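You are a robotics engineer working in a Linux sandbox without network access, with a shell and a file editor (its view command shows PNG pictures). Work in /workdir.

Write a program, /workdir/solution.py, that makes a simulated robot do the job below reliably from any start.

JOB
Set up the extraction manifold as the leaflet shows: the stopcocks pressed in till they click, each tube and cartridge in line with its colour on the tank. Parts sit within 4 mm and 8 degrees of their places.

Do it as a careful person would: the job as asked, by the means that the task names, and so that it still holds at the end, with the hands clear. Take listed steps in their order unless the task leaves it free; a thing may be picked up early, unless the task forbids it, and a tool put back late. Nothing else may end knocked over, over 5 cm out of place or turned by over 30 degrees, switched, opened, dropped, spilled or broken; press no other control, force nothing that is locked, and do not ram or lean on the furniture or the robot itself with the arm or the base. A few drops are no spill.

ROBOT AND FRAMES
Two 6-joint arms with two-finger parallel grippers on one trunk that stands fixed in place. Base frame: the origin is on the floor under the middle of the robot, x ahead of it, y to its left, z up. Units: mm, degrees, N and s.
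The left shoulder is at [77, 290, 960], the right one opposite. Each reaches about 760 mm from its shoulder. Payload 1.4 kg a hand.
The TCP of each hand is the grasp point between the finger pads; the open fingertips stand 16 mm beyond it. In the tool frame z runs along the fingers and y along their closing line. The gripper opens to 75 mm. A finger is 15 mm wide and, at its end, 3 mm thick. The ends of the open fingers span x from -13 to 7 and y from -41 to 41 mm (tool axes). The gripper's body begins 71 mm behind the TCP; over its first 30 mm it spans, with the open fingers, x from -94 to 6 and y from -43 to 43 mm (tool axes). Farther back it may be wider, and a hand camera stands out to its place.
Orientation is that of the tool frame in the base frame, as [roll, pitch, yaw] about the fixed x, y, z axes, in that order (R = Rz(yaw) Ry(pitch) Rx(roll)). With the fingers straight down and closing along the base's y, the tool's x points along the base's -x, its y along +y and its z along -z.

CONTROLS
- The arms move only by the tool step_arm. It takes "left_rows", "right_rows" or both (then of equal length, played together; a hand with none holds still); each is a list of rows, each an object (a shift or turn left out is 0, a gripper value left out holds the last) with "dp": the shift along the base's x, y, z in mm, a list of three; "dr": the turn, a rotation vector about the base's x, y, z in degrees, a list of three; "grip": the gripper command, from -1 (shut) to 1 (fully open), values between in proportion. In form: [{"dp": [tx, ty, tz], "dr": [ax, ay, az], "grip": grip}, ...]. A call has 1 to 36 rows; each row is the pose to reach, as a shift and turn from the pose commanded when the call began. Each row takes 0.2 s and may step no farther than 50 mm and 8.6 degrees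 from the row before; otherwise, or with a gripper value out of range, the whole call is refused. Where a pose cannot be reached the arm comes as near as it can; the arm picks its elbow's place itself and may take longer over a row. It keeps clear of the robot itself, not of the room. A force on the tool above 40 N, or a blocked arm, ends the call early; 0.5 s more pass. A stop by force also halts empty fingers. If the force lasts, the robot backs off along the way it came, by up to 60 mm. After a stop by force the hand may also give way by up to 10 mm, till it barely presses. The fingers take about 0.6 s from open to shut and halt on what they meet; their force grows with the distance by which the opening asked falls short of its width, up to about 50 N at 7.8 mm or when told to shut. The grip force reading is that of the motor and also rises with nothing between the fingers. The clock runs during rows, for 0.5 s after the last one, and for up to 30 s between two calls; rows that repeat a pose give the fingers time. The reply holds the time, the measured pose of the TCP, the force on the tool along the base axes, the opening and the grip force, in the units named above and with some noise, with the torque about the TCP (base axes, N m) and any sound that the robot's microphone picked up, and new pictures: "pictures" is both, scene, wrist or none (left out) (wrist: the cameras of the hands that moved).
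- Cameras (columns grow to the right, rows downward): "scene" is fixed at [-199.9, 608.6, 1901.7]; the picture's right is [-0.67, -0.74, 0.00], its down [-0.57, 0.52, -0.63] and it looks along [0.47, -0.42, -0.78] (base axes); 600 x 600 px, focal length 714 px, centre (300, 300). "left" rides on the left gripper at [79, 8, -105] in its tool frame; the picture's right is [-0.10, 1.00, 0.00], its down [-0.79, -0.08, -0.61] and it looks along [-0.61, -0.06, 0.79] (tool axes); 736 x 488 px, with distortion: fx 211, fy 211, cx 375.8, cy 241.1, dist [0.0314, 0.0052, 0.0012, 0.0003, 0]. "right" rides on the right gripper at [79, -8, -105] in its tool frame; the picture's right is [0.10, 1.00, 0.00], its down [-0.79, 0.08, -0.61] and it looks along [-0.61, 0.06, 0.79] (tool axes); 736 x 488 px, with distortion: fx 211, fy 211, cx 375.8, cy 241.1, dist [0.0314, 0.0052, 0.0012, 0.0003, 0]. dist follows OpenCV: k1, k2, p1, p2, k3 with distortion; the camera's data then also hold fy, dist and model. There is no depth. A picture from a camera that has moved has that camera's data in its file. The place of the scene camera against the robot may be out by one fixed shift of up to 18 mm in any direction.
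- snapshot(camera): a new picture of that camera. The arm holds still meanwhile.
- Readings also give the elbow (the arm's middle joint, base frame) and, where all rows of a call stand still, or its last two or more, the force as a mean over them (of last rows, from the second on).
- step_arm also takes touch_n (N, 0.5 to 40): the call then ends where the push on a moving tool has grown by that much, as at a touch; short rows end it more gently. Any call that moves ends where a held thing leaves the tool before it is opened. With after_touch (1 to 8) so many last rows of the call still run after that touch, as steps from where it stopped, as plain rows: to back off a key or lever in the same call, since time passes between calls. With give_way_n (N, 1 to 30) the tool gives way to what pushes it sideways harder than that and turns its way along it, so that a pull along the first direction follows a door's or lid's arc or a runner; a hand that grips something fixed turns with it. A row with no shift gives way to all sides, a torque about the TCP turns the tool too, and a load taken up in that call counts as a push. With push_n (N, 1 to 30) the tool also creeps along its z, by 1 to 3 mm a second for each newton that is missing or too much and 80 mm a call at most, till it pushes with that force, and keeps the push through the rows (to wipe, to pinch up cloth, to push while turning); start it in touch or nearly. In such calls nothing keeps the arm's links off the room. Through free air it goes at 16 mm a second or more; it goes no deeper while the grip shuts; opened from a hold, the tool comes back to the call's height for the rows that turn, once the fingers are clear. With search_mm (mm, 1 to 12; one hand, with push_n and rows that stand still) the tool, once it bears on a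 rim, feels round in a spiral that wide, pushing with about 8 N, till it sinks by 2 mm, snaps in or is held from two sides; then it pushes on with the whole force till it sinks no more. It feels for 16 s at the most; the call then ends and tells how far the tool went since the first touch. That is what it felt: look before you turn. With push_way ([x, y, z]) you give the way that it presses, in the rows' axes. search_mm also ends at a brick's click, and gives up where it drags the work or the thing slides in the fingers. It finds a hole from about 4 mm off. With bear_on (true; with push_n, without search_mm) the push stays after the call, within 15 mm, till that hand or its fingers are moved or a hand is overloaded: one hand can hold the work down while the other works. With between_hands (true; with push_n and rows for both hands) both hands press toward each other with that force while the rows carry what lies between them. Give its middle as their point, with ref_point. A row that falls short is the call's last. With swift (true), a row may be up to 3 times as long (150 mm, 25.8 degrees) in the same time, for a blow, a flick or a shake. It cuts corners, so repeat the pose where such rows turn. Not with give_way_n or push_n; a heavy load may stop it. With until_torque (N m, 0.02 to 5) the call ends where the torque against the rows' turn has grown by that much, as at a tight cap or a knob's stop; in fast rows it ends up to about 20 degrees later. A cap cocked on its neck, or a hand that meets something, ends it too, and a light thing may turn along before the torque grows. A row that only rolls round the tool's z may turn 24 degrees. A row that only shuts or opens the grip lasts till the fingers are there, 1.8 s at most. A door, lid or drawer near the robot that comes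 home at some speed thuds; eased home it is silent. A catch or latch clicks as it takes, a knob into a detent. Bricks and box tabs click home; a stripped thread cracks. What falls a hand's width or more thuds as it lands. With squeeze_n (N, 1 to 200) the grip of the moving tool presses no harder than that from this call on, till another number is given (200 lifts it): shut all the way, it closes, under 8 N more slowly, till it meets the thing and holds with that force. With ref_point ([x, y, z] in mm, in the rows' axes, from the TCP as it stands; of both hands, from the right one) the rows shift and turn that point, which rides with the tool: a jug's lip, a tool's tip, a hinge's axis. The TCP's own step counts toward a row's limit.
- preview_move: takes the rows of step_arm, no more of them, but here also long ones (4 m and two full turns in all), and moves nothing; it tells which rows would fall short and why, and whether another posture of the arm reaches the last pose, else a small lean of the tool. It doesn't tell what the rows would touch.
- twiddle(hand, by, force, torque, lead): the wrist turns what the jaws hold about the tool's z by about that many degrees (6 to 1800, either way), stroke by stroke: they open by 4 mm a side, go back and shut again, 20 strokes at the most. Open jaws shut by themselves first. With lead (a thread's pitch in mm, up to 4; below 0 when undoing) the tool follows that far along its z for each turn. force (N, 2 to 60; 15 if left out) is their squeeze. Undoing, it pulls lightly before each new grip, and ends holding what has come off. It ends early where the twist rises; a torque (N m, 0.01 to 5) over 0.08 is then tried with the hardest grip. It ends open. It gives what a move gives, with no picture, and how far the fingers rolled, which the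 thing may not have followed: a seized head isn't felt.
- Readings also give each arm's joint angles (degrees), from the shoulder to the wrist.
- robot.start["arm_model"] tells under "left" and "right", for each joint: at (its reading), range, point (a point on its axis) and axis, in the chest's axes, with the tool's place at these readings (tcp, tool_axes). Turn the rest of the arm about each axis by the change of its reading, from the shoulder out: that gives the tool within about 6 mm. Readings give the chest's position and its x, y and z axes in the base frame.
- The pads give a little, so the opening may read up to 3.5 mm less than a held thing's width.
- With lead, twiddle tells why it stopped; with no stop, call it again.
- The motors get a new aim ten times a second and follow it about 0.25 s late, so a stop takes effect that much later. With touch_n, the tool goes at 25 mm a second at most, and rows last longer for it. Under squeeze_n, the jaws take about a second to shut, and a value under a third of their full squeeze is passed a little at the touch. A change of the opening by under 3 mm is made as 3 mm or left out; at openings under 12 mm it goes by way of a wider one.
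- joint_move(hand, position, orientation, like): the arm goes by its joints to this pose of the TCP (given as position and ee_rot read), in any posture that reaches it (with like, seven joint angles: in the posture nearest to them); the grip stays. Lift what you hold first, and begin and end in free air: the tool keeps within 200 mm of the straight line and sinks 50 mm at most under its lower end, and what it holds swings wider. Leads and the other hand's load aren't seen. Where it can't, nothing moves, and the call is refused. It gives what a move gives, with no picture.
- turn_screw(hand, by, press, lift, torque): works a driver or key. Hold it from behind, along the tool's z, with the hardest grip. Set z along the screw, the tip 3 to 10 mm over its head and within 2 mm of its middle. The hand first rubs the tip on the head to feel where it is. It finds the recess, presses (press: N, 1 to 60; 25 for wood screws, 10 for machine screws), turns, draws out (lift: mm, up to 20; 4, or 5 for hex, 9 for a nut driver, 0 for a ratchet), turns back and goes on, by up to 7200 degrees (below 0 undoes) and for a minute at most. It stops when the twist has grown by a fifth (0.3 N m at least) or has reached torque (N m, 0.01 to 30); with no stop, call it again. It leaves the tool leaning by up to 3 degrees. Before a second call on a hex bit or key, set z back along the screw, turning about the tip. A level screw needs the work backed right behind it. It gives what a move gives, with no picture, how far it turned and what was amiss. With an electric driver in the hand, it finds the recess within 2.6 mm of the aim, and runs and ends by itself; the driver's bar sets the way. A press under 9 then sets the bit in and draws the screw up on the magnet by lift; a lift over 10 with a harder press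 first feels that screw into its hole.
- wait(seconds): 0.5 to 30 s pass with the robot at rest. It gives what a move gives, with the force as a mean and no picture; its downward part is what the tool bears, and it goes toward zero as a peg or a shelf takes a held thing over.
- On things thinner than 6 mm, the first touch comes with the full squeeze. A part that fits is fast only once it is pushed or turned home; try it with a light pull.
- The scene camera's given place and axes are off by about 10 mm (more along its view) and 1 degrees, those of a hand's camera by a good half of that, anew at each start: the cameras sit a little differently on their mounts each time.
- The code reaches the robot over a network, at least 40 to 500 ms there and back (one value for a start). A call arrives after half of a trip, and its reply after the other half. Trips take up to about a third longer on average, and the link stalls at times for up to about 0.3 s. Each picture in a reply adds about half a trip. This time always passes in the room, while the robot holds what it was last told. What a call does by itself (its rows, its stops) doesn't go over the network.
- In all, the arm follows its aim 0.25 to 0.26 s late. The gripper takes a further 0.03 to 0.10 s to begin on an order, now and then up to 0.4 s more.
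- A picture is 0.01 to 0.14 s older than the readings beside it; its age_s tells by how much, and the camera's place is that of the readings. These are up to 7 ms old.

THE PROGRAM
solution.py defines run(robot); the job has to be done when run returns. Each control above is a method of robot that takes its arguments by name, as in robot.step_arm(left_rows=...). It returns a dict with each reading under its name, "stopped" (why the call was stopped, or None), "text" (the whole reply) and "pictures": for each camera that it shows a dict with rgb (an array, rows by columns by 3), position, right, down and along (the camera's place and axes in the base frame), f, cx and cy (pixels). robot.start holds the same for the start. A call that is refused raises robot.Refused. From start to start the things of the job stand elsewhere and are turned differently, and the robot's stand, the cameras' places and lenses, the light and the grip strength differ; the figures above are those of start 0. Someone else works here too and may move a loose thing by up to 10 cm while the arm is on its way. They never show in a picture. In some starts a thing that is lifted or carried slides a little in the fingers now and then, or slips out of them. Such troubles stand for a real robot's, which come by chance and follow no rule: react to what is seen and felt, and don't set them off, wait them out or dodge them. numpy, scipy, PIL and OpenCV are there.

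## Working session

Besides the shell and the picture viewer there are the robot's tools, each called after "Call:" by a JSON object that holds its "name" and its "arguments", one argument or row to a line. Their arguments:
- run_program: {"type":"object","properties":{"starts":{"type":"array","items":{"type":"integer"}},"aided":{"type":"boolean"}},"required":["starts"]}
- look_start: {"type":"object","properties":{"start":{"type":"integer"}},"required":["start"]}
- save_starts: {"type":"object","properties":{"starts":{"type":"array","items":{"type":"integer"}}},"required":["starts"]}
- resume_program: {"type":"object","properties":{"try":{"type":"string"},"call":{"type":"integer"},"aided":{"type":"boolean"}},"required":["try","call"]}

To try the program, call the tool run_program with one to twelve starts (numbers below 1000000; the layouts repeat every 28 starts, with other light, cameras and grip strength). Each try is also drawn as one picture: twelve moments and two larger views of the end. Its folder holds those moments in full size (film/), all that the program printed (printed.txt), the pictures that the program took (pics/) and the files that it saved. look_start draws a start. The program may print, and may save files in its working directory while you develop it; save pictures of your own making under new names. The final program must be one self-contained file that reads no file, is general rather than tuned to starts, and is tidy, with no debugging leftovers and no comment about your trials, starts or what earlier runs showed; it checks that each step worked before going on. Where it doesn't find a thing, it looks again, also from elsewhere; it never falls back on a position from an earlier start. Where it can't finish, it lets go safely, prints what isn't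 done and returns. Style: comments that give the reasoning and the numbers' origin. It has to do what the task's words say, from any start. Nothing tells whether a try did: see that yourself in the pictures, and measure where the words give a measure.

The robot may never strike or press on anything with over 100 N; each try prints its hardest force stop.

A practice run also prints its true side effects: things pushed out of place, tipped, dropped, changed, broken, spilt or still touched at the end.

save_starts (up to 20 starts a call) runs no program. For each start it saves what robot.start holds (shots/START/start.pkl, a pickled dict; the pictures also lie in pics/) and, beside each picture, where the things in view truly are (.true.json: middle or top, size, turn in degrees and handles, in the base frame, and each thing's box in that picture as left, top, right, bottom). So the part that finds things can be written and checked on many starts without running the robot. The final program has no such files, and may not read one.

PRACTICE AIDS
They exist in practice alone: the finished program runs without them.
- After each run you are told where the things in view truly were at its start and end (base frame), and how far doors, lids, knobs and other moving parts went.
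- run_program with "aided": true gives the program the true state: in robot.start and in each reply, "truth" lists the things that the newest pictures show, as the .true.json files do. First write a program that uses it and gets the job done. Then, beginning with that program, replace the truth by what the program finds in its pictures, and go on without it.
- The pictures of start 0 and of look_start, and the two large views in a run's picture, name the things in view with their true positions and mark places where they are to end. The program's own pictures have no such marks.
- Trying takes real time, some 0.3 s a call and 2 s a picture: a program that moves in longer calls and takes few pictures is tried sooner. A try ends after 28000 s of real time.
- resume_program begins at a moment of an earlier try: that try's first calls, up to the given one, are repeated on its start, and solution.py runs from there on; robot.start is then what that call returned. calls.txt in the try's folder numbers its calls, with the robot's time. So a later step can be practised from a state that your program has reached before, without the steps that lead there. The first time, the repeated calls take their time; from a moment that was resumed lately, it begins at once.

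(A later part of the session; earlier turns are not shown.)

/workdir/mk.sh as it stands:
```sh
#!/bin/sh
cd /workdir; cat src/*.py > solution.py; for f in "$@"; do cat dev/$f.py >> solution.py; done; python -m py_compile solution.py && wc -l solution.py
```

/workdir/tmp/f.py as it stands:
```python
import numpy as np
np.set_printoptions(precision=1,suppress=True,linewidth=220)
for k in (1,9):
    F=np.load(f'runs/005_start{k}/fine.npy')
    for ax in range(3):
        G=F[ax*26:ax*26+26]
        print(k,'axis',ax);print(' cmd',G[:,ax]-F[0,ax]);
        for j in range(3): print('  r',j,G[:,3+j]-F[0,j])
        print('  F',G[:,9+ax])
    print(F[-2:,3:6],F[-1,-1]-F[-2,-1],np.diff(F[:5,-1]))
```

```bash
cd /workdir; ls; ./mk.sh; wc -l solution.py; awk 'length>120' solution.py | wc -l; diff solution.py tmp/solution_035.py | head -150
```

```text
__pycache__
dev
mk.sh
pics
runs
shots
solution.py
src
start0
tmp
1904 solution.py
1904 solution.py
0
662d661
<         self.missed = False     # whether the last search for it was in vain
768,769c767
<         Returns the new covariance and, for each thing, how many edge points were due, how many of them agree, and how
<         many more agree on a small part's pale pieces, which need not show."""
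---
>         Returns the new covariance and, for each thing, how many edge points were due and how many agree."""
789,790c787,788
<                 due, agree = (tones[own] == VIVID) | (not thing.small), np.abs(misses) < 2 * noise
<                 tally[thing] = (due.sum(), agree[due].sum(), agree[~due].sum())
---
>                 telling = (tones[own] == VIVID) | (not thing.small)
>                 tally[thing] = (telling.sum(), (np.abs(misses) < 2 * noise)[telling].sum())
834c832
<             shares.update({thing: agree / due for thing, (due, agree, _) in tally.items() if due >= 10})
---
>             shares.update({thing: agree / due for thing, (due, agree) in tally.items() if due >= 10})
851c849
<             belief.mean, belief.cov, counts = mean.copy(), cov.copy(), np.zeros(3)
---
>             belief.mean, belief.cov, counts = mean.copy(), cov.copy(), np.zeros(2)
858,860c856,857
<                 counts += tally.get(part, 0)
<             # By its handle alone, a stopcock that has swung by 15 degrees looks much like one that has turned by 4.
<             due, agree, pale = counts
---
>                 counts += tally.get(part, (0, 0))
>             due, agree = counts
865c862
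<             results.append(((agree + pale - due / 2) / usual - odds, belief.mean, belief.cov))
---
>             results.append(((agree - due / 2) / usual - odds, belief.mean, belief.cov))
922c919
<             due, agree, _ = sum(tally.values(), np.zeros(3))
---
>             due, agree = np.sum([(0, 0)] + list(tally.values()), 0)
1266c1263
<             due, agree, _ = tally[self.fingers]
---
>             due, agree = tally[self.fingers]
1446,1447c1443
<             # After a search in vain, the next one is made from elsewhere, so as to see behind other things.
<             spot = thing.pose()[:2, 3] + thing.missed * self.world.random.uniform((-160, -180), (40, 180))
---
>             spot = thing.pose()[:2, 3]
1454,1455c1450
<             thing.missed = not thing.found
<             if thing.missed:
---
>             if not thing.found:
1472,1475c1467,1468
<             # Where a part's board does not show either, it is the board that has been moved.
<             thing = gone[0].parent if gone[0].parent in self.boards and best.get(gone[0].parent, 0) < 0.35 else gone[0]
<             thing.lose()
<             raise Setback(f"the {thing.name} is not where it should be")
---
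>             gone[0].lose()
>             raise Setback(f"the {gone[0].name} is not where it should be")
1649c1642
<         self.look([hand], part)
---
>         self.look([hand], *(board for board in self.boards if board is part.parent), part)
1835,1838d1827
<             part.slacken(3)
<             # Without a click, its tip may have skidded off the port, and then it must not be let go.
<             if not part.clicked and norm(self.gauge(hand, goal)[:3]) > 4.5:
<                 raise Setback(f"the {part.name} has missed its port")
```

```bash
cd /workdir; ls runs | tail -20; grep -n "" runs/037_start11/log.txt | sed -n 1,5p; ls runs/037_start11
```

```text
034_start2
034_start6
035_start224
035_start225
035_start226
035_start227
035_start228
035_start229
035_start230
035_start231
035_start232
035_start233
035_start234
035_start235
036_start224
036_start233
037_start0
037_start11
037_start5
037_start9
1:1     step r 8 [126.  146.5 -30.3] [  0.4 -20.5   0.4]  -> [396.8, -300.8, 974.3] F [-1.4, -0.5, -0.3] w 74.9 0.1 
2:3 * search r cartridge board True [ 461.6 -253.8  740. ] -82.7
3:3 * search r rack True [ 570.5 -242.1  748. ] -83.1
4:3 * search r tank True [524.  70. 740.] -95.2
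5:3   look r jump [ 2.5 -2.7  5. ] finge 1.00
calls.pkl
calls.txt
film
film.png
log.txt
pics
printed.txt
s0002.pkl
s0003.pkl
s0005.pkl
s0008.pkl
s0010.pkl
s0013.pkl
s0014.pkl
s0016.pkl
s0018.pkl
s0020.pkl
s0023.pkl
s0027.pkl
s0030.pkl
s0033.pkl
s0037.pkl
s0038.pkl
s0040.pkl
s0041.pkl
s0043.pkl
s0044.pkl
s0059.pkl
s0060.pkl
s0065.pkl
s0066.pkl
s0068.pkl
s0072.pkl
s0080.pkl
s0084.pkl
s0087.pkl
s0088.pkl
s0090.pkl
s0091.pkl
s0093.pkl
s0094.pkl
s0105.pkl
s0106.pkl
s0110.pkl
s0111.pkl
s0116.pkl
s0119.pkl
s0121.pkl
s0124.pkl
s0127.pkl
s0130.pkl
s0132.pkl
s0141.pkl
s0142.pkl
s0143.pkl
s0144.pkl
s0145.pkl
s0146.pkl
s0148.pkl
s0149.pkl
s0151.pkl
s0152.pkl
s0154.pkl
s0155.pkl
s0165.pkl
s0166.pkl
s0174.pkl
s0175.pkl
s0177.pkl
s0178.pkl
s0180.pkl
s0181.pkl
s0191.pkl
s0192.pkl
s0200.pkl
s0201.pkl
s0203.pkl
s0204.pkl
s0206.pkl
s0207.pkl
s0209.pkl
s0210.pkl
s0220.pkl
s0221.pkl
s0229.pkl
s0230.pkl
s0232.pkl
s0233.pkl
s0235.pkl
s0236.pkl
s0238.pkl
s0239.pkl
s0249.pkl
s0250.pkl
s0258.pkl
s0259.pkl
s0261.pkl
s0262.pkl
s0264.pkl
s0265.pkl
s0267.pkl
s0268.pkl
s0278.pkl
s0279.pkl
s0287.pkl
s0288.pkl
s0290.pkl
s0291.pkl
s0293.pkl
s0294.pkl
s0302.pkl
s0303.pkl
s0307.pkl
s0311.pkl
s0312.pkl
s0314.pkl
s0315.pkl
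s0317.pkl
s0318.pkl
s0320.pkl
s0321.pkl
s0332.pkl
s0333.pkl
s0341.pkl
s0342.pkl
s0344.pkl
s0345.pkl
s0347.pkl
s0348.pkl
s0358.pkl
s0359.pkl
s0367.pkl
s0368.pkl
s0370.pkl
s0371.pkl
s0373.pkl
s0374.pkl
s0376.pkl
s0377.pkl
s0388.pkl
s0389.pkl
s0397.pkl
s0398.pkl
s0400.pkl
s0401.pkl
s0403.pkl
s0404.pkl
s0406.pkl
s0407.pkl
s0418.pkl
s0419.pkl
s0427.pkl
s0428.pkl
s0430.pkl
s0431.pkl
s0433.pkl
s0434.pkl
s0444.pkl
s0445.pkl
s0453.pkl
s0454.pkl
s0456.pkl
s0457.pkl
s0459.pkl
s0460.pkl
s0470.pkl
s0471.pkl
s0488.pkl
s0491.pkl
s0493.pkl
s0495.pkl
s0497.pkl
s0499.pkl
s0501.pkl
s0503.pkl
s0505.pkl
s0507.pkl
s0509.pkl
s0511.pkl
s0513.pkl
s0517.pkl
s0519.pkl
s0522.pkl
s0524.pkl
s0526.pkl
s0528.pkl
s0530.pkl
s0533.pkl
s0535.pkl
s0539.pkl
s0545.pkl
s0547.pkl
s0565.pkl
s0567.pkl
s0569.pkl
s0571.pkl
s0573.pkl
s0575.pkl
s0577.pkl
s0581.pkl
s0586.pkl
s0588.pkl
s0593.pkl
s0594.pkl
s0596.pkl
s0597.pkl
s0604.pkl
s0605.pkl
s0615.pkl
s0616.pkl
s0620.pkl
s0623.pkl
s0626.pkl
s0628.pkl
s0631.pkl
s0632.pkl
s0634.pkl
s0635.pkl
s0637.pkl
s0638.pkl
s0645.pkl
s0646.pkl
s0667.pkl
s0668.pkl
s0671.pkl
s0675.pkl
s0679.pkl
s0682.pkl
s0688.pkl
s0689.pkl
s0690.pkl
s0691.pkl
s0692.pkl
s0693.pkl
s0695.pkl
s0696.pkl
s0698.pkl
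s0699.pkl
s0709.pkl
s0710.pkl
s0718.pkl
s0719.pkl
s0721.pkl
s0722.pkl
s0724.pkl
s0725.pkl
s0737.pkl
s0738.pkl
s0746.pkl
s0747.pkl
s0749.pkl
s0750.pkl
s0752.pkl
s0753.pkl
s0755.pkl
s0756.pkl
s0767.pkl
s0768.pkl
s0770.pkl
s0771.pkl
s0773.pkl
s0774.pkl
s0785.pkl
s0786.pkl
s0807.pkl
s0808.pkl
s0811.pkl
s0820.pkl
s0821.pkl
s0823.pkl
s0824.pkl
s0826.pkl
s0827.pkl
s0829.pkl
s0830.pkl
s0840.pkl
s0841.pkl
s0849.pkl
s0850.pkl
s0868.pkl
s0869.pkl
s0872.pkl
s0877.pkl
s0881.pkl
s0884.pkl
s0898.pkl
s0900.pkl
s0902.pkl
s0905.pkl
s0908.pkl
s0911.pkl
s0913.pkl
s0915.pkl
s0917.pkl
s0919.pkl
s0921.pkl
s0923.pkl
s0926.pkl
s0928.pkl
s0930.pkl
s0932.pkl
s0934.pkl
s0936.pkl
s0938.pkl
s0940.pkl
s0942.pkl
s0944.pkl
s0946.pkl
s0948.pkl
s0951.pkl
s0953.pkl
s0955.pkl
s0957.pkl
s0959.pkl
s0961.pkl
s0964.pkl
s0966.pkl
s0968.pkl
s0971.pkl
s0974.pkl
s0976.pkl
s0979.pkl
s0981.pkl
s0983.pkl
s0985.pkl
s0988.pkl
s0991.pkl
s0994.pkl
s0996.pkl
s0998.pkl
s1000.pkl
s1004.pkl
s1007.pkl
s1009.pkl
s1012.pkl
s1014.pkl
s1016.pkl
s1018.pkl
s1020.pkl
s1022.pkl
s1024.pkl
s1026.pkl
s1028.pkl
s1030.pkl
s1033.pkl
s1035.pkl
s1037.pkl
s1039.pkl
s1042.pkl
s1044.pkl
s1046.pkl
s1048.pkl
s1052.pkl
s1056.pkl
s1060.pkl
s1062.pkl
s1080.pkl
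s1082.pkl
s1084.pkl
s1086.pkl
s1088.pkl
s1090.pkl
s1092.pkl
s1096.pkl
s1105.pkl
s1107.pkl
s1113.pkl
s1114.pkl
s1116.pkl
s1117.pkl
s1119.pkl
s1120.pkl
s1128.pkl
s1129.pkl
s1133.pkl
s1134.pkl
s1138.pkl
s1142.pkl
s1146.pkl
s1148.pkl
s1151.pkl
s1152.pkl
s1154.pkl
s1155.pkl
s1162.pkl
s1163.pkl
s1184.pkl
s1185.pkl
solution.py
v0003.jpg
v0005.jpg
v0008.jpg
v0010.jpg
v0014.jpg
v0016.jpg
v0018.jpg
v0020.jpg
v0023.jpg
v0027.jpg
v0030.jpg
v0033.jpg
v0037.jpg
v0038.jpg
v0040.jpg
v0041.jpg
v0043.jpg
v0044.jpg
v0059.jpg
v0060.jpg
v0065.jpg
v0066.jpg
v0068.jpg
v0072.jpg
v0080.jpg
v0084.jpg
v0087.jpg
v0088.jpg
v0090.jpg
v0091.jpg
v0093.jpg
v0094.jpg
v0105.jpg
v0106.jpg
v0110.jpg
v0111.jpg
v0116.jpg
v0119.jpg
v0121.jpg
v0124.jpg
v0127.jpg
v0130.jpg
v0132.jpg
v0141.jpg
v0142.jpg
v0143.jpg
v0144.jpg
v0145.jpg
v0146.jpg
v0148.jpg
v0149.jpg
v0151.jpg
v0152.jpg
v0154.jpg
v0155.jpg
v0165.jpg
v0166.jpg
v0174.jpg
v0175.jpg
v0177.jpg
v0178.jpg
v0180.jpg
v0181.jpg
v0191.jpg
v0192.jpg
v0200.jpg
v0201.jpg
v0203.jpg
v0204.jpg
v0206.jpg
v0207.jpg
v0209.jpg
v0210.jpg
v0220.jpg
v0221.jpg
v0229.jpg
v0230.jpg
v0232.jpg
v0233.jpg
v0235.jpg
v0236.jpg
v0238.jpg
v0239.jpg
v0249.jpg
v0250.jpg
v0258.jpg
v0259.jpg
v0261.jpg
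v0262.jpg
v0264.jpg
v0265.jpg
v0267.jpg
v0268.jpg
v0278.jpg
v0279.jpg
v0287.jpg
v0288.jpg
v0290.jpg
v0291.jpg
v0293.jpg
v0294.jpg
v0302.jpg
v0303.jpg
v0307.jpg
v0311.jpg
v0312.jpg
v0314.jpg
v0315.jpg
v0317.jpg
v0318.jpg
v0320.jpg
v0321.jpg
v0332.jpg
v0333.jpg
v0341.jpg
v0342.jpg
v0344.jpg
v0345.jpg
v0347.jpg
v0348.jpg
v0358.jpg
v0359.jpg
v0367.jpg
v0368.jpg
v0370.jpg
v0371.jpg
v0373.jpg
v0374.jpg
v0376.jpg
v0377.jpg
v0388.jpg
v0389.jpg
v0397.jpg
v0398.jpg
v0400.jpg
v0401.jpg
v0403.jpg
v0404.jpg
v0406.jpg
v0407.jpg
v0418.jpg
v0419.jpg
v0427.jpg
v0428.jpg
v0430.jpg
v0431.jpg
v0433.jpg
v0434.jpg
v0444.jpg
v0445.jpg
v0453.jpg
v0454.jpg
v0456.jpg
v0457.jpg
v0459.jpg
v0460.jpg
v0470.jpg
v0471.jpg
v0488.jpg
v0491.jpg
v0493.jpg
v0495.jpg
v0497.jpg
v0499.jpg
v0501.jpg
v0503.jpg
v0505.jpg
v0507.jpg
v0509.jpg
v0511.jpg
v0513.jpg
v0517.jpg
v0519.jpg
v0522.jpg
v0524.jpg
v0526.jpg
v0528.jpg
v0530.jpg
v0533.jpg
v0535.jpg
v0539.jpg
v0545.jpg
v0547.jpg
v0565.jpg
v0567.jpg
v0569.jpg
v0571.jpg
v0573.jpg
v0575.jpg
v0577.jpg
v0581.jpg
v0586.jpg
v0588.jpg
v0593.jpg
v0594.jpg
v0596.jpg
v0597.jpg
v0604.jpg
v0605.jpg
v0615.jpg
v0616.jpg
v0620.jpg
v0623.jpg
v0626.jpg
v0628.jpg
v0631.jpg
v0632.jpg
v0634.jpg
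v0635.jpg
v0637.jpg
v0638.jpg
v0645.jpg
v0646.jpg
v0667.jpg
v0668.jpg
v0671.jpg
v0675.jpg
v0679.jpg
v0682.jpg
v0688.jpg
v0689.jpg
v0690.jpg
v0691.jpg
v0692.jpg
v0693.jpg
v0695.jpg
v0696.jpg
v0698.jpg
v0699.jpg
v0709.jpg
v0710.jpg
v0718.jpg
v0719.jpg
v0721.jpg
v0722.jpg
v0724.jpg
v0725.jpg
v0737.jpg
v0738.jpg
v0746.jpg
v0747.jpg
v0749.jpg
v0750.jpg
v0752.jpg
v0753.jpg
v0755.jpg
v0756.jpg
v0767.jpg
v0768.jpg
v0770.jpg
v0771.jpg
v0773.jpg
v0774.jpg
v0785.jpg
v0786.jpg
v0807.jpg
v0808.jpg
v0811.jpg
v0820.jpg
v0821.jpg
v0823.jpg
v0824.jpg
v0826.jpg
v0827.jpg
v0829.jpg
v0830.jpg
v0840.jpg
v0841.jpg
v0849.jpg
v0850.jpg
v0868.jpg
v0869.jpg
v0872.jpg
v0877.jpg
v0881.jpg
v0884.jpg
v0898.jpg
v0900.jpg
v0902.jpg
v0905.jpg
v0908.jpg
v0911.jpg
v0913.jpg
v0915.jpg
v0917.jpg
v0919.jpg
v0921.jpg
v0923.jpg
v0926.jpg
v0928.jpg
v0930.jpg
v0932.jpg
v0934.jpg
v0936.jpg
v0938.jpg
v0940.jpg
v0942.jpg
v0944.jpg
v0946.jpg
v0948.jpg
v0951.jpg
v0953.jpg
v0955.jpg
v0957.jpg
v0959.jpg
v0961.jpg
v0964.jpg
v0966.jpg
v0968.jpg
v0971.jpg
v0974.jpg
v0976.jpg
v0979.jpg
v0981.jpg
v0983.jpg
v0985.jpg
v0988.jpg
v0991.jpg
v0994.jpg
v0996.jpg
v0998.jpg
v1000.jpg
v1004.jpg
v1007.jpg
v1009.jpg
v1012.jpg
v1014.jpg
v1016.jpg
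v1018.jpg
v1020.jpg
v1022.jpg
v1024.jpg
v1026.jpg
v1028.jpg
v1030.jpg
v1033.jpg
v1035.jpg
v1037.jpg
v1039.jpg
v1042.jpg
v1044.jpg
v1046.jpg
v1048.jpg
v1052.jpg
v1056.jpg
v1060.jpg
v1062.jpg
v1080.jpg
v1082.jpg
v1084.jpg
v1086.jpg
v1088.jpg
v1090.jpg
v1092.jpg
v1096.jpg
v1105.jpg
v1107.jpg
v1113.jpg
v1114.jpg
v1116.jpg
v1117.jpg
v1119.jpg
v1120.jpg
v1128.jpg
v1129.jpg
v1133.jpg
v1134.jpg
v1138.jpg
v1142.jpg
v1146.jpg
v1148.jpg
v1151.jpg
v1152.jpg
v1154.jpg
v1155.jpg
v1162.jpg
v1163.jpg
v1184.jpg
v1185.jpg
```

```bash
cd /workdir; cp solution.py tmp/solution_038pre.py; awk '$1+0>=575 && $1+0<=700' runs/037_start11/log.txt | cut -c1-190
```

```text
575   look r jump [-0.4  0.3  0. ] finge 1.00 tank 0.96 tube B 1.00 cartrB 0.71 rack 0.53 lid 0.85 tube 0.99 stopc 0.59 cartr 0.79
575 * plan stopcock 15 right (-170, 55) ('turned', -40) fall 0 room [0.9 8. ] slack [71.2 45.8]
576     step r 26 [  14.8  -14.8 -131.3] [-77.5  40.7 129.5]  -> [380.8, 15.1, 797.6] F [0.2, 0.3, 1.6] w 28.6 0.1 
577   look r jump [ 2.1 -0.5  1.5] tank 0.94 tube B 1.00 cartrB 0.97 rack 0.43 stopc 0.55
578     step r 4 [-2.  -0.3 -7.3] [ 1.3 -1.9  0.5]  -> [378.4, 14.5, 786.6] F [1.7, 2.4, -1.1] w 28.6 0.1 
579     step r 3 [ 0.2 -0.1  0.7] [ 0.6 -0.8  0.1]  -> [378.8, 14.4, 787.2] F [1.6, 3.3, -1.1] w 28.6 0.1 
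580     step r 5 [ -0.1   0.3 -28.4] [ 0.1 -0.3 -0.2] {'touch_n': 12} -> [377.9, 16.0, 762.1] F [-0.4, -1.8, 0.5] w 28.6 0.0 
581   look r jump [ 0.8 -0.7  1. ] tank 0.94 cartrB 1.00 rack 0.69 stopc 0.64
582     step r 4 [-0.  -0.8 -3.5] [ 1.6 -1.1 -0.1]  -> [379.2, 14.1, 758.7] F [-0.1, 2.2, 0.9] w 28.6 0.1 
583     step r 3 [-0.6  0.4 -0.8] [0.7 0.1 0. ]  -> [379.0, 14.0, 758.9] F [0.4, 3.6, -0.3] w 28.6 0.1 
584     step r 2 [0. 0. 0.] [0. 0. 0.] {'squeeze_n': 6} -> [379.4, 15.0, 758.7] F [-0.4, -1.0, 0.3] w 12.0 4.8 
585     step r 2 [0. 0. 0.] [0. 0. 0.] {'squeeze_n': 200} -> [379.4, 14.7, 758.9] F [-1.4, -0.6, 0.4] w 10.9 53.7 
586   look r jump [-0.8  1.   0.6] tank 0.94 tube B 1.00 cartrB 1.00 rack 0.70
586 * pick stopcock 10.9 [-0.1  0.4 -0.9 -0.2  0.3  0. ]
587     step r 5 [ 0.2 -0.3 26.9] [ 0.  0. -0.]  -> [380.5, 15.2, 783.6] F [0.2, 0.8, -2.4] w 10.9 54.2 
588   look r jump [-0. -0. -0.] tank 0.94 tube B 0.95 cartrB 1.00 rack 0.52
589     step r 7 [  1.4  -1.5 155.7] [ 0. -0.  0.]  -> [381.1, 13.5, 938.0] F [-0.6, -0.7, -1.2] w 10.9 54.3 
590     step r 19 [154.7 105.    3.6] [ 93.5  16.6 -62.2]  -> [535.5, 116.3, 940.3] F [1.3, 1.1, 0.5] w 10.9 53.7 
591     step r 1 [ 0.2  2.3 -4.7] [ 0.1 -0.1  0.4]  -> [535.9, 119.2, 939.9] F [-0.1, -0.6, 1.0] w 10.9 53.4 
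592     step l 10 [ 155.  -168.3  -57.1] [ 2.5 -4.2 15.4]  -> [518.0, 253.2, 940.8] F [-2.9, 0.8, -0.6] w 74.9 0.1 
592 * watch left [525.2 249.4 946.7] (15, 35)
593   look r jump [0.4 0.2 0.6] tube B 1.00 lid 0.86 tube 0.62
594   look l jump [ 0.1 -0.3  0.6] finge 0.93 tank 1.00 tube B 1.00 rack 0.40 lid 0.79 tube 0.91
595     step r 5 [ -0.6  -0.3 -11.2] [-0.4  0.2 -0.1]  -> [534.8, 118.5, 928.9] F [0.2, 0.2, 1.4] w 10.9 54.1 
596   look r jump [ 0.3 -0.4 -0. ] tube B 0.92 rack 0.11 lid 0.81 tube 0.56
597   look l jump [ 0.1 -0.1  0. ] finge 0.94 tank 1.00 tube B 1.00 rack 0.36 lid 0.78 tube 0.93
598     step r 3 [ 0.3  0.3 -2.5] [-0.  -0.  -0.1]  -> [534.4, 119.3, 925.8] F [-0.1, 0.0, 0.9] w 10.9 53.9 
599     step r 3 [ 0.5 -0.2 -2.5] [-0.1 -0.  -0.1]  -> [535.1, 119.1, 923.2] F [0.1, -0.6, 0.2] w 10.9 53.8 
600     step r 3 [ 0.1 -0.1 -2.5] [-0.1 -0.  -0.1]  -> [535.3, 119.0, 920.4] F [-2.9, -2.4, -0.9] w 10.7 54.2 
601     step r 3 [-0.   0.  -2.5] [ 0.  -0.   0.1]  -> [535.3, 119.2, 919.5] F [-1.7, -1.3, 1.3] w 10.7 54.0 
602     step r 3 [-0.  -0.1 -2.5] [ 0.  -0.   0.1]  -> [536.3, 119.8, 919.2] F [-0.4, -0.8, 3.3] w 10.7 53.5 
603     step r 3 [-0.7 -0.6 -2.5] [-0.1  0.1  0.1]  -> [535.3, 119.7, 915.5] F [-1.0, -0.5, 3.1] w 10.4 53.5 
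603 * lower stopcock 3.0 [-0.   0.9  3.2  0.2 -0.  -0.1] [-0.4 -0.5  2.8]
604   look r jump [ 1.  -0.   0.7] tube B 0.82 rack 0.10 lid 0.85 tube 0.57
605   look l jump [ 0.2 -0.1 -0. ] finge 0.96 tank 1.00 tube B 1.00 rack 0.45 lid 0.81 tube 0.94
606     step r 3 [-0.4 -0.3 -2.5] [-0.1  0.  -0.1]  -> [535.1, 120.4, 914.9] F [0.7, -0.1, 5.0] w 10.4 54.0 
607     step r 3 [-0.2 -0.8 -2.5] [-0.2  0.1 -0.1]  -> [535.4, 120.1, 914.6] F [0.1, 0.2, 5.2] w 10.4 53.7 
608     step r 3 [-0.3 -0.6 -2.4] [-0.4  0.2 -0.1]  -> [534.9, 120.6, 913.9] F [-2.3, -1.5, 5.3] w 10.4 53.7 
609     step r 3 [ 0.1 -0.9 -1.6] [-0.3  0.2 -0.1]  -> [535.6, 120.4, 913.6] F [-2.6, -3.5, 4.6] w 10.4 54.4 
610     step r 3 [-0.3 -0.7 -1.2] [-0.2  0.2 -0.1]  -> [536.1, 120.0, 913.5] F [-6.6, -4.9, 5.4] w 10.4 53.9 
611     step r 3 [-0.6 -0.4 -1.1] [-0.2  0.1 -0.1]  -> [536.5, 119.5, 913.2] F [-2.4, -1.8, 8.6] w 10.4 53.6 
612     step r 3 [0.  0.  3.7] [0. 0. 0.]  -> [536.1, 120.0, 914.1] F [-3.7, -2.1, 2.9] w 10.4 54.3 
612 * lower stopcock 0.8 [ 0.8  0.7  2.1  0.4 -0.2  0.2] [-5.3 -4.5  3. ]
613     step r 2 [0. 0. 0.] [0. 0. 0.]  -> [534.4, 117.3, 907.8] F [-3.4, -2.7, 0.2] w 28.3 0.0 
614     step r 7 [-19.6 -25.8  23.3] [-0.  0.  0.]  -> [513.8, 89.2, 925.5] F [3.5, 3.2, 0.5] w 28.3 0.1 
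614 * release lid [ 0.6 -0.5 -1.  -0.1 -0.2 -0. ] rack [-0.6 -0.7 -0.5  0.  -0.6  0.2] real 1970 cpu 205
615   look r jump [-0.9  0.3 -0.8] tank 0.62 tube B 0.83 rack 0.20 lid 0.80 tube 0.50 stopc 0.45
616   look l jump [ 0.1 -0.3  0.1] finge 0.96 tank 1.00 tube B 1.00 rack 0.42 lid 0.80 tube 0.93 stopc 0.00
616 !! Setback: the stopcock sits 1.7 mm and 57.0 degrees off
616 * plan stopcock 15 left (110, 35) seat fall 0 room [8.  6.9] slack [74.2 61.2]
617     step r 1 [ 0.1 -0.  12. ] [0. 0. 0.]  -> [514.6, 89.6, 938.2] F [-1.3, -1.2, -1.4] w 28.3 0.1 
618     step r 22 [-147.7 -516.2   60.3] [-11.4  21.2 -51. ]  -> [367.9, -427.9, 999.0] F [-2.8, 1.8, -1.6] w 28.3 0.0 
619     step l 10 [  20.  -116.8    0.5] [ -2.8   0.3 -59. ]  -> [540.3, 140.8, 943.1] F [-4.5, 1.1, -0.8] w 28.3 0.0 
620   look l jump [0.6 0.9 0.1] tank 0.79 cartrB 0.96 rack 0.33 lid 0.88 stopc 0.14 cartr 0.50
621     step l 4 [-1.6 -3.8 -6.3] [-0.2  0.2 -0.6]  -> [538.0, 136.6, 936.1] F [-2.0, 0.8, 0.0] w 28.3 0.2 
622     step l 6 [  0.1  -1.1 -30.8] [-0.2 -0.4 -0.1]  -> [537.9, 135.5, 905.1] F [1.4, 0.0, 0.9] w 28.3 0.0 
623   look l jump [-0.   0.2  0.3] tank 0.93 cartrB 0.82 rack 0.41 lid 0.75 stopc 0.32 cartr 0.45
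624     step l 2 [0. 0. 0.] [0. 0. 0.] {'squeeze_n': 6} -> [537.9, 134.5, 903.3] F [0.2, 0.2, -0.7] w 12.2 6.8 
625     step l 2 [0. 0. 0.] [0. 0. 0.] {'squeeze_n': 200} -> [538.2, 134.4, 903.6] F [-0.6, 0.4, 0.4] w 11.4 54.2 
626   look l jump [ 0.3  0.3 -0.3] tank 0.86 cartrB 0.79 rack 0.38 lid 0.81 stopc 0.64 cartr 0.48
626 * pick stopcock 11.4 [-0.6  0.5  0.3  0.3  0.3  0.1]
627     step l 5 [ 0.2  0.1 27. ] [-0. -0.  0.]  -> [539.4, 133.9, 928.7] F [3.0, -1.6, 0.2] w 11.4 53.9 
628   look l jump [ 0.   0.5 -0.7] tank 0.87 cartrB 0.87 rack 0.36 lid 0.84 stopc 0.72 cartr 0.62
629     step l 10 [-1.1  0.1 -2.7] [ 3.4 -0.3 57.4]  -> [537.1, 132.8, 928.7] F [-3.4, 2.1, -1.2] w 11.4 53.9 
630     step r 18 [181.3 395.6 -36.2] [  3.1 -19.   14.6]  -> [546.6, -32.0, 963.6] F [-3.3, -3.5, -1.2] w 28.3 0.1 
630 * watch right [550.9 -33.  964.6] (15, 49)
631   look l jump [ 0.4 -0.3  0.5] tank 1.00 tube B 0.82 rack 0.25 lid 0.88 tube 0.90
632   look r jump [-0.1 -0.   0.3] tank 0.71 tube B 0.50 rack 0.27 lid 0.82 tube 0.52
633     step l 5 [  1.    2.7 -11.1] [0.6 0.3 0.3]  -> [536.5, 135.3, 917.2] F [2.0, -0.8, 0.7] w 11.4 53.8 
634   look l jump [-0.5 -1.1 -0.3] tank 0.97 tube B 0.82 rack 0.26 lid 0.89 tube 0.92
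635   look r jump [0.  0.  0.1] tank 0.67 tube B 0.50 rack 0.20 lid 0.81 tube 0.52
636     step l 3 [2.2 0.5 1. ] [-0.1 -0.5  0. ]  -> [539.2, 135.9, 918.3] F [-0.1, 0.3, 0.7] w 11.4 54.2 
637   look l jump [ 0.1 -1.1  0.2] tank 1.00 tube B 0.91 rack 0.24 lid 0.89 tube 0.92
638   look r jump [ 0.  0. -0.] tank 0.67 tube B 0.50 rack 0.16 lid 0.81 tube 0.57
639     step l 3 [-0.3  0.6 -2.5] [-0.1 -0.  -0. ]  -> [538.8, 136.9, 915.3] F [1.8, -1.2, 0.3] w 11.4 54.2 
640     step l 3 [-0.  -0.3 -2.5] [-0.1 -0.1 -0.1]  -> [538.6, 136.9, 910.9] F [3.0, -2.6, 0.9] w 11.4 53.2 
641     step l 3 [ 0.1 -0.5 -2.4] [-0.1  0.  -0.1]  -> [538.5, 136.4, 910.3] F [2.4, -0.6, 0.1] w 11.4 53.8 
642     step l 3 [ 0.1 -0.2 -2.4] [-0.1  0.1 -0.1]  -> [539.2, 136.7, 908.0] F [-2.7, 1.4, -0.9] w 11.4 53.9 
643     step l 3 [-0.4 -0.5 -2.5] [-0.1  0.1 -0.1]  -> [538.5, 136.1, 906.5] F [-0.1, 0.2, 1.0] w 11.4 54.1 
644     step l 3 [ 0.1 -0.2 -1.8] [-0.1  0.  -0.1]  -> [539.7, 136.3, 903.3] F [-3.2, 1.9, -0.4] w 11.4 53.2 
644 * lower stopcock 3.0 [ 1.   0.7  1.3  0.1 -0.  -0. ] [-0.6  0.4  0. ]
645   look l jump [ 0.2 -0.6  0.2] tank 0.89 tube B 0.91 rack 0.32 lid 0.90 tube 0.93
646   look r jump [0.1 0.  0.1] tank 0.67 tube B 0.50 rack 0.24 lid 0.84 tube 0.67
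647     step l 3 [-0.3  0.3 -1.2] [0.  0.  0.1]  -> [539.2, 136.4, 902.8] F [2.7, -0.8, 0.4] w 11.4 53.5 
647 * lower stopcock 0.8 [ 0.6  0.3  0.9  0.  -0.1 -0.1] [ 1.9 -0.8  2. ]
648     step l 5 [-0.6 -0.7 -1.3] [-0.2  0.2 -0.1]  -> [539.6, 136.7, 902.5] F [-0.8, 0.1, 1.6] w 11.4 54.5 
649     step l 5 [-6.3  1.3 -4.5] [ 0.3  1.7 -0.2]  -> [539.1, 136.9, 902.0] F [-1.8, 1.1, 1.5] w 11.4 54.0 
650     step l 5 [-6.8  1.3 -4.6] [ 0.3  1.8 -0.2]  -> [538.1, 135.3, 901.4] F [0.3, -0.3, 5.3] w 11.4 53.7 
651     step l 5 [-4.4  1.1 -3.1] [ 0.2  1.2 -0.1]  -> [537.8, 135.8, 900.9] F [1.9, -0.6, 9.6] w 11.4 53.8 
652     step l 5 [-0.8 -0.7 -1.6] [-0.2  0.3 -0. ]  -> [537.7, 135.1, 900.4] F [-1.1, 0.4, 9.1] w 11.4 54.5 
653     step l 5 [-7.   1.8 -4.3] [ 0.4  1.8 -0.2]  -> [536.6, 136.1, 899.6] F [-1.0, 1.6, 11.4] w 11.4 53.8 
654     step l 5 [-6.7  1.2 -4. ] [ 0.2  1.7 -0.2]  -> [535.8, 136.6, 898.9] F [0.1, -0.7, 14.0] w 11.4 54.2 
655     step l 5 [-5.4  1.3 -3.1] [ 0.2  1.4 -0.1]  -> [535.2, 136.4, 898.2] F [-0.1, 0.6, 17.3] w 11.4 54.0 
656     step l 5 [-3.8  0.8 -2.1] [ 0.2  1.  -0.1]  -> [534.4, 136.7, 897.2] F [-0.1, -0.6, 19.1] w 11.4 53.5 
657     step l 5 [-2.5  0.2 -1.8] [ 0.   0.7 -0. ]  -> [533.1, 136.9, 895.8] F [0.8, 0.1, 20.1] w 11.4 53.3 
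658     step l 5 [-3.2 -0.  -2.2] [-0.1  0.9 -0.1]  -> [533.0, 137.5, 895.5] F [1.1, -0.5, 21.6] w 11.4 54.1 
659     step l 5 [-4.   0.5 -2.6] [ 0.  1. -0.]  -> [532.4, 136.4, 895.2] F [-0.1, 0.2, 22.1] w 11.4 54.0 
660     step l 5 [-7.8  2.1 -3.8] [ 0.4  2.  -0.1]  -> [531.7, 136.4, 893.3] F [2.6, 0.1, 23.9] w 11.4 54.2 
661     step l 5 [-3.3  0.4 -2.8] [-0.   0.9  0. ]  -> [531.0, 137.3, 890.6] F [3.5, -1.2, 24.6] w 11.4 53.9 
662     step l 5 [-5.   0.3 -3.5] [-0.1  1.3 -0. ]  -> [530.8, 136.7, 888.3] F [2.8, 0.2, 27.1] w 11.4 53.9 ('EXTRA', {'heard': 'snap'})
663     step l 5 [ 8.3 -0.6  6.2] [ 0.1 -2.2 -0. ]  -> [532.2, 136.5, 893.0] F [0.2, 1.4, 22.8] w 11.2 54.0 
664     step l 16 [ 59.2 -10.2  39.2] [ -1.8 -15.7   1.3]  -> [538.4, 135.9, 902.1] F [2.9, -1.2, -0.5] w 11.2 53.6 
664 * press True 27.1 [ 1.9 -1.2  0.2]
665     step l 2 [0. 0. 0.] [0. 0. 0.]  -> [538.2, 135.5, 902.3] F [2.6, -2.0, -0.6] w 28.3 0.1 
666     step l 7 [-22.1  -4.6  32.8] [0.1 0.  0. ]  -> [517.4, 130.1, 935.4] F [3.2, -0.9, -0.3] w 28.3 0.0 
666 * release lid [ 0.2  0.4 -1.  -0.2 -0.2 -0.1] rack [-0.6 -0.8 -0.5  0.  -0.6  0.2] real 2141 cpu 215
667   look l jump [ 0.2  0.2 -0.4] tank 0.99 tube B 1.00 rack 0.32 lid 0.92 tube 0.94 stopc 0.09
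668   look r jump [-0.1 -0.1  0. ] tank 0.81 tube B 0.50 rack 0.16 lid 0.87 tube 0.65 stopc 0.32
668 !! DONE stopcock board shifted, false swing
668 * plan stopcock 16 right (120, 35) seat fall 0 room [6.2 6.9] slack [283.1  42.1]
669     step r 11 [-157.3 -174.  -132.9] [-6.  12.7 19.1]  -> [389.1, -204.0, 829.0] F [3.2, 0.8, 0.1] w 28.3 0.1 
670     step r 1 [ 0.9 -0.9 -9.8] [ 0.2 -0.3  0.8]  -> [390.7, -205.4, 820.9] F [-0.2, 0.0, 2.0] w 28.3 0.0 
671   look r jump [-0.9  1.1  0.2] tank 0.84 cartrB 0.87 rack 0.40 stopc 0.73 cartr 1.00
672     step r 4 [ 0.2 -0.4 -6.9] [-0.1  0.1 -0.2]  -> [390.6, -205.8, 813.8] F [-1.0, -0.7, 1.1] w 28.3 0.1 
673     step r 3 [ 0.1  0.  -1.9] [-0.1  0.1 -0.2]  -> [390.1, -205.4, 811.8] F [-1.3, -0.9, 1.3] w 28.3 0.0 
674     step r 5 [  0.3  -0.2 -29.5] [ 0.  -0.1 -0.2]  -> [391.1, -207.2, 784.0] F [0.5, 0.1, 1.7] w 28.3 0.1 
675   look r jump [-0.3  0.2  0.3] tank 0.88 cartrB 0.98 rack 0.76 stopc 0.82 cartr 0.97
676     step r 3 [-0.4  1.1 -2.1] [ 0.1 -0.  -0. ]  -> [389.8, -206.0, 781.6] F [0.1, -0.5, 1.3] w 28.3 0.0 
677     step r 2 [0. 0. 0.] [0. 0. 0.] {'squeeze_n': 6} -> [390.2, -205.5, 780.7] F [-1.1, 1.0, 0.4] w 12.0 6.6 
678     step r 2 [0. 0. 0.] [0. 0. 0.] {'squeeze_n': 200} -> [390.2, -205.5, 780.7] F [0.1, 0.4, 0.2] w 11.2 53.9 
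679   look r jump [-0.3  0.  -0.2] tank 0.71 cartrB 0.98 rack 0.58 stopc 0.86 cartr 0.99
679   follow stopcock [(21, 15)] [-0.6  0.1 -0.4  0.8 -0.   1.1]
679 * pick stopcock 11.2 [ 0.2  0.4  1.1 -0.2  0.3 -1.3]
680     step l 5 [35.1 34.7 29.2] [ -1.7   0.6 -27.3]  -> [553.9, 166.9, 966.3] F [-3.6, 0.9, -1.1] w 28.3 0.2 
680 * watch left [560.3 162.1 971.8] (-14, 35)
681     step r 5 [ 0.2 -0.  26.9] [ 0. -0.  0.]  -> [390.8, -204.8, 807.4] F [0.7, 0.5, -1.5] w 11.2 54.3 
682   look r jump [-0.1 -0.2 -0.1] tank 0.83 cartrB 0.83 rack 0.43 stopc 0.68 cartr 1.00
682   follow stopcock [(21, 14)] [ 0.1 -0.3  0.5  1.  -0.3  1. ]
683     step r 2 [-45.8  -4.6  -0. ] [0.1 0.4 3.6]  -> [344.7, -210.6, 808.7] F [2.6, 0.5, -1.0] w 11.2 54.0 
684     step r 4 [-8.1 90.1 -1.1] [0.2 0.1 0.2]  -> [336.4, -120.7, 806.8] F [-1.5, -1.3, -0.5] w 11.2 54.3 
685     step r 7 [ 86.1 134.6   2.3] [ -0.5   0.6 -13. ]  -> [424.3, 14.5, 809.9] F [-2.1, -3.2, 1.0] w 11.2 54.1 
686     step r 5 [  0.8  -0.9 119.8] [ 0. -0. -0.]  -> [424.3, 15.0, 925.9] F [-0.6, -2.0, -1.3] w 11.2 54.5 
687     step r 4 [ 98.3 -13.5   4.1] [ 0.  -0.2  0.1]  -> [521.7, 0.7, 932.4] F [-5.7, -3.2, -1.8] w 11.2 53.9 
688   look r jump [ 0.8 -0.4  0.2] tank 0.88 tube B 0.47 rack 0.33 lid 0.91 tube 0.61 stopc 0.45
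689   look l jump [-0.2 -0.8  0.2] tank 0.61 rack 0.27 lid 0.87 stopc 0.00
690   look r jump [-0.  0. -0.] tank 0.87 tube B 0.47 rack 0.27 lid 0.92 tube 0.62 stopc 0.55
691   look l jump [ 0.  -0.1 -0.1] tank 0.60 rack 0.24 lid 0.86 stopc 0.00
691 * false swing
692   look r jump [ 0.  -0.1 -0.1] tank 0.87 tube B 0.47 rack 0.28 lid 0.92 tube 0.59 stopc 0.59
693   look l jump [ 0. -0. -0.] tank 0.62 rack 0.24 lid 0.86 stopc 0.00
694     step r 14 [ -1.4   0.7 -11.4] [  6.5 -13.1   0.5]  -> [520.6, 1.4, 918.5] F [2.2, 2.1, -0.5] w 11.2 54.6 
695   look r jump [ 0.6 -0.4 -0.9] tank 0.86 rack 0.42 lid 0.81 tube 0.69 stopc 0.36
696   look l jump [ 0.1  0.  -0. ] tank 0.59 rack 0.29 lid 0.88 stopc 0.00
697     step r 3 [-0.1  0.3  3.7] [ 0.4 -0.5 -0.1]  -> [521.7, 2.2, 922.3] F [2.9, 1.9, -0.2] w 11.2 53.8 
698   look r jump [ 0.3 -0.1 -0.1] tank 0.85 tube B 0.69 rack 0.44 lid 0.80 tube 0.72 stopc 0.41
699   look l jump [ 0.  -0.1 -0. ] tank 0.61 rack 0.27 lid 0.88 stopc 0.00
700     step r 3 [-0.9 -0.4 -2.5] [ 0.1  0.1 -0.1]  -> [520.2, 0.7, 918.4] F [3.2, 2.3, 0.1] w 11.2 54.1 
```

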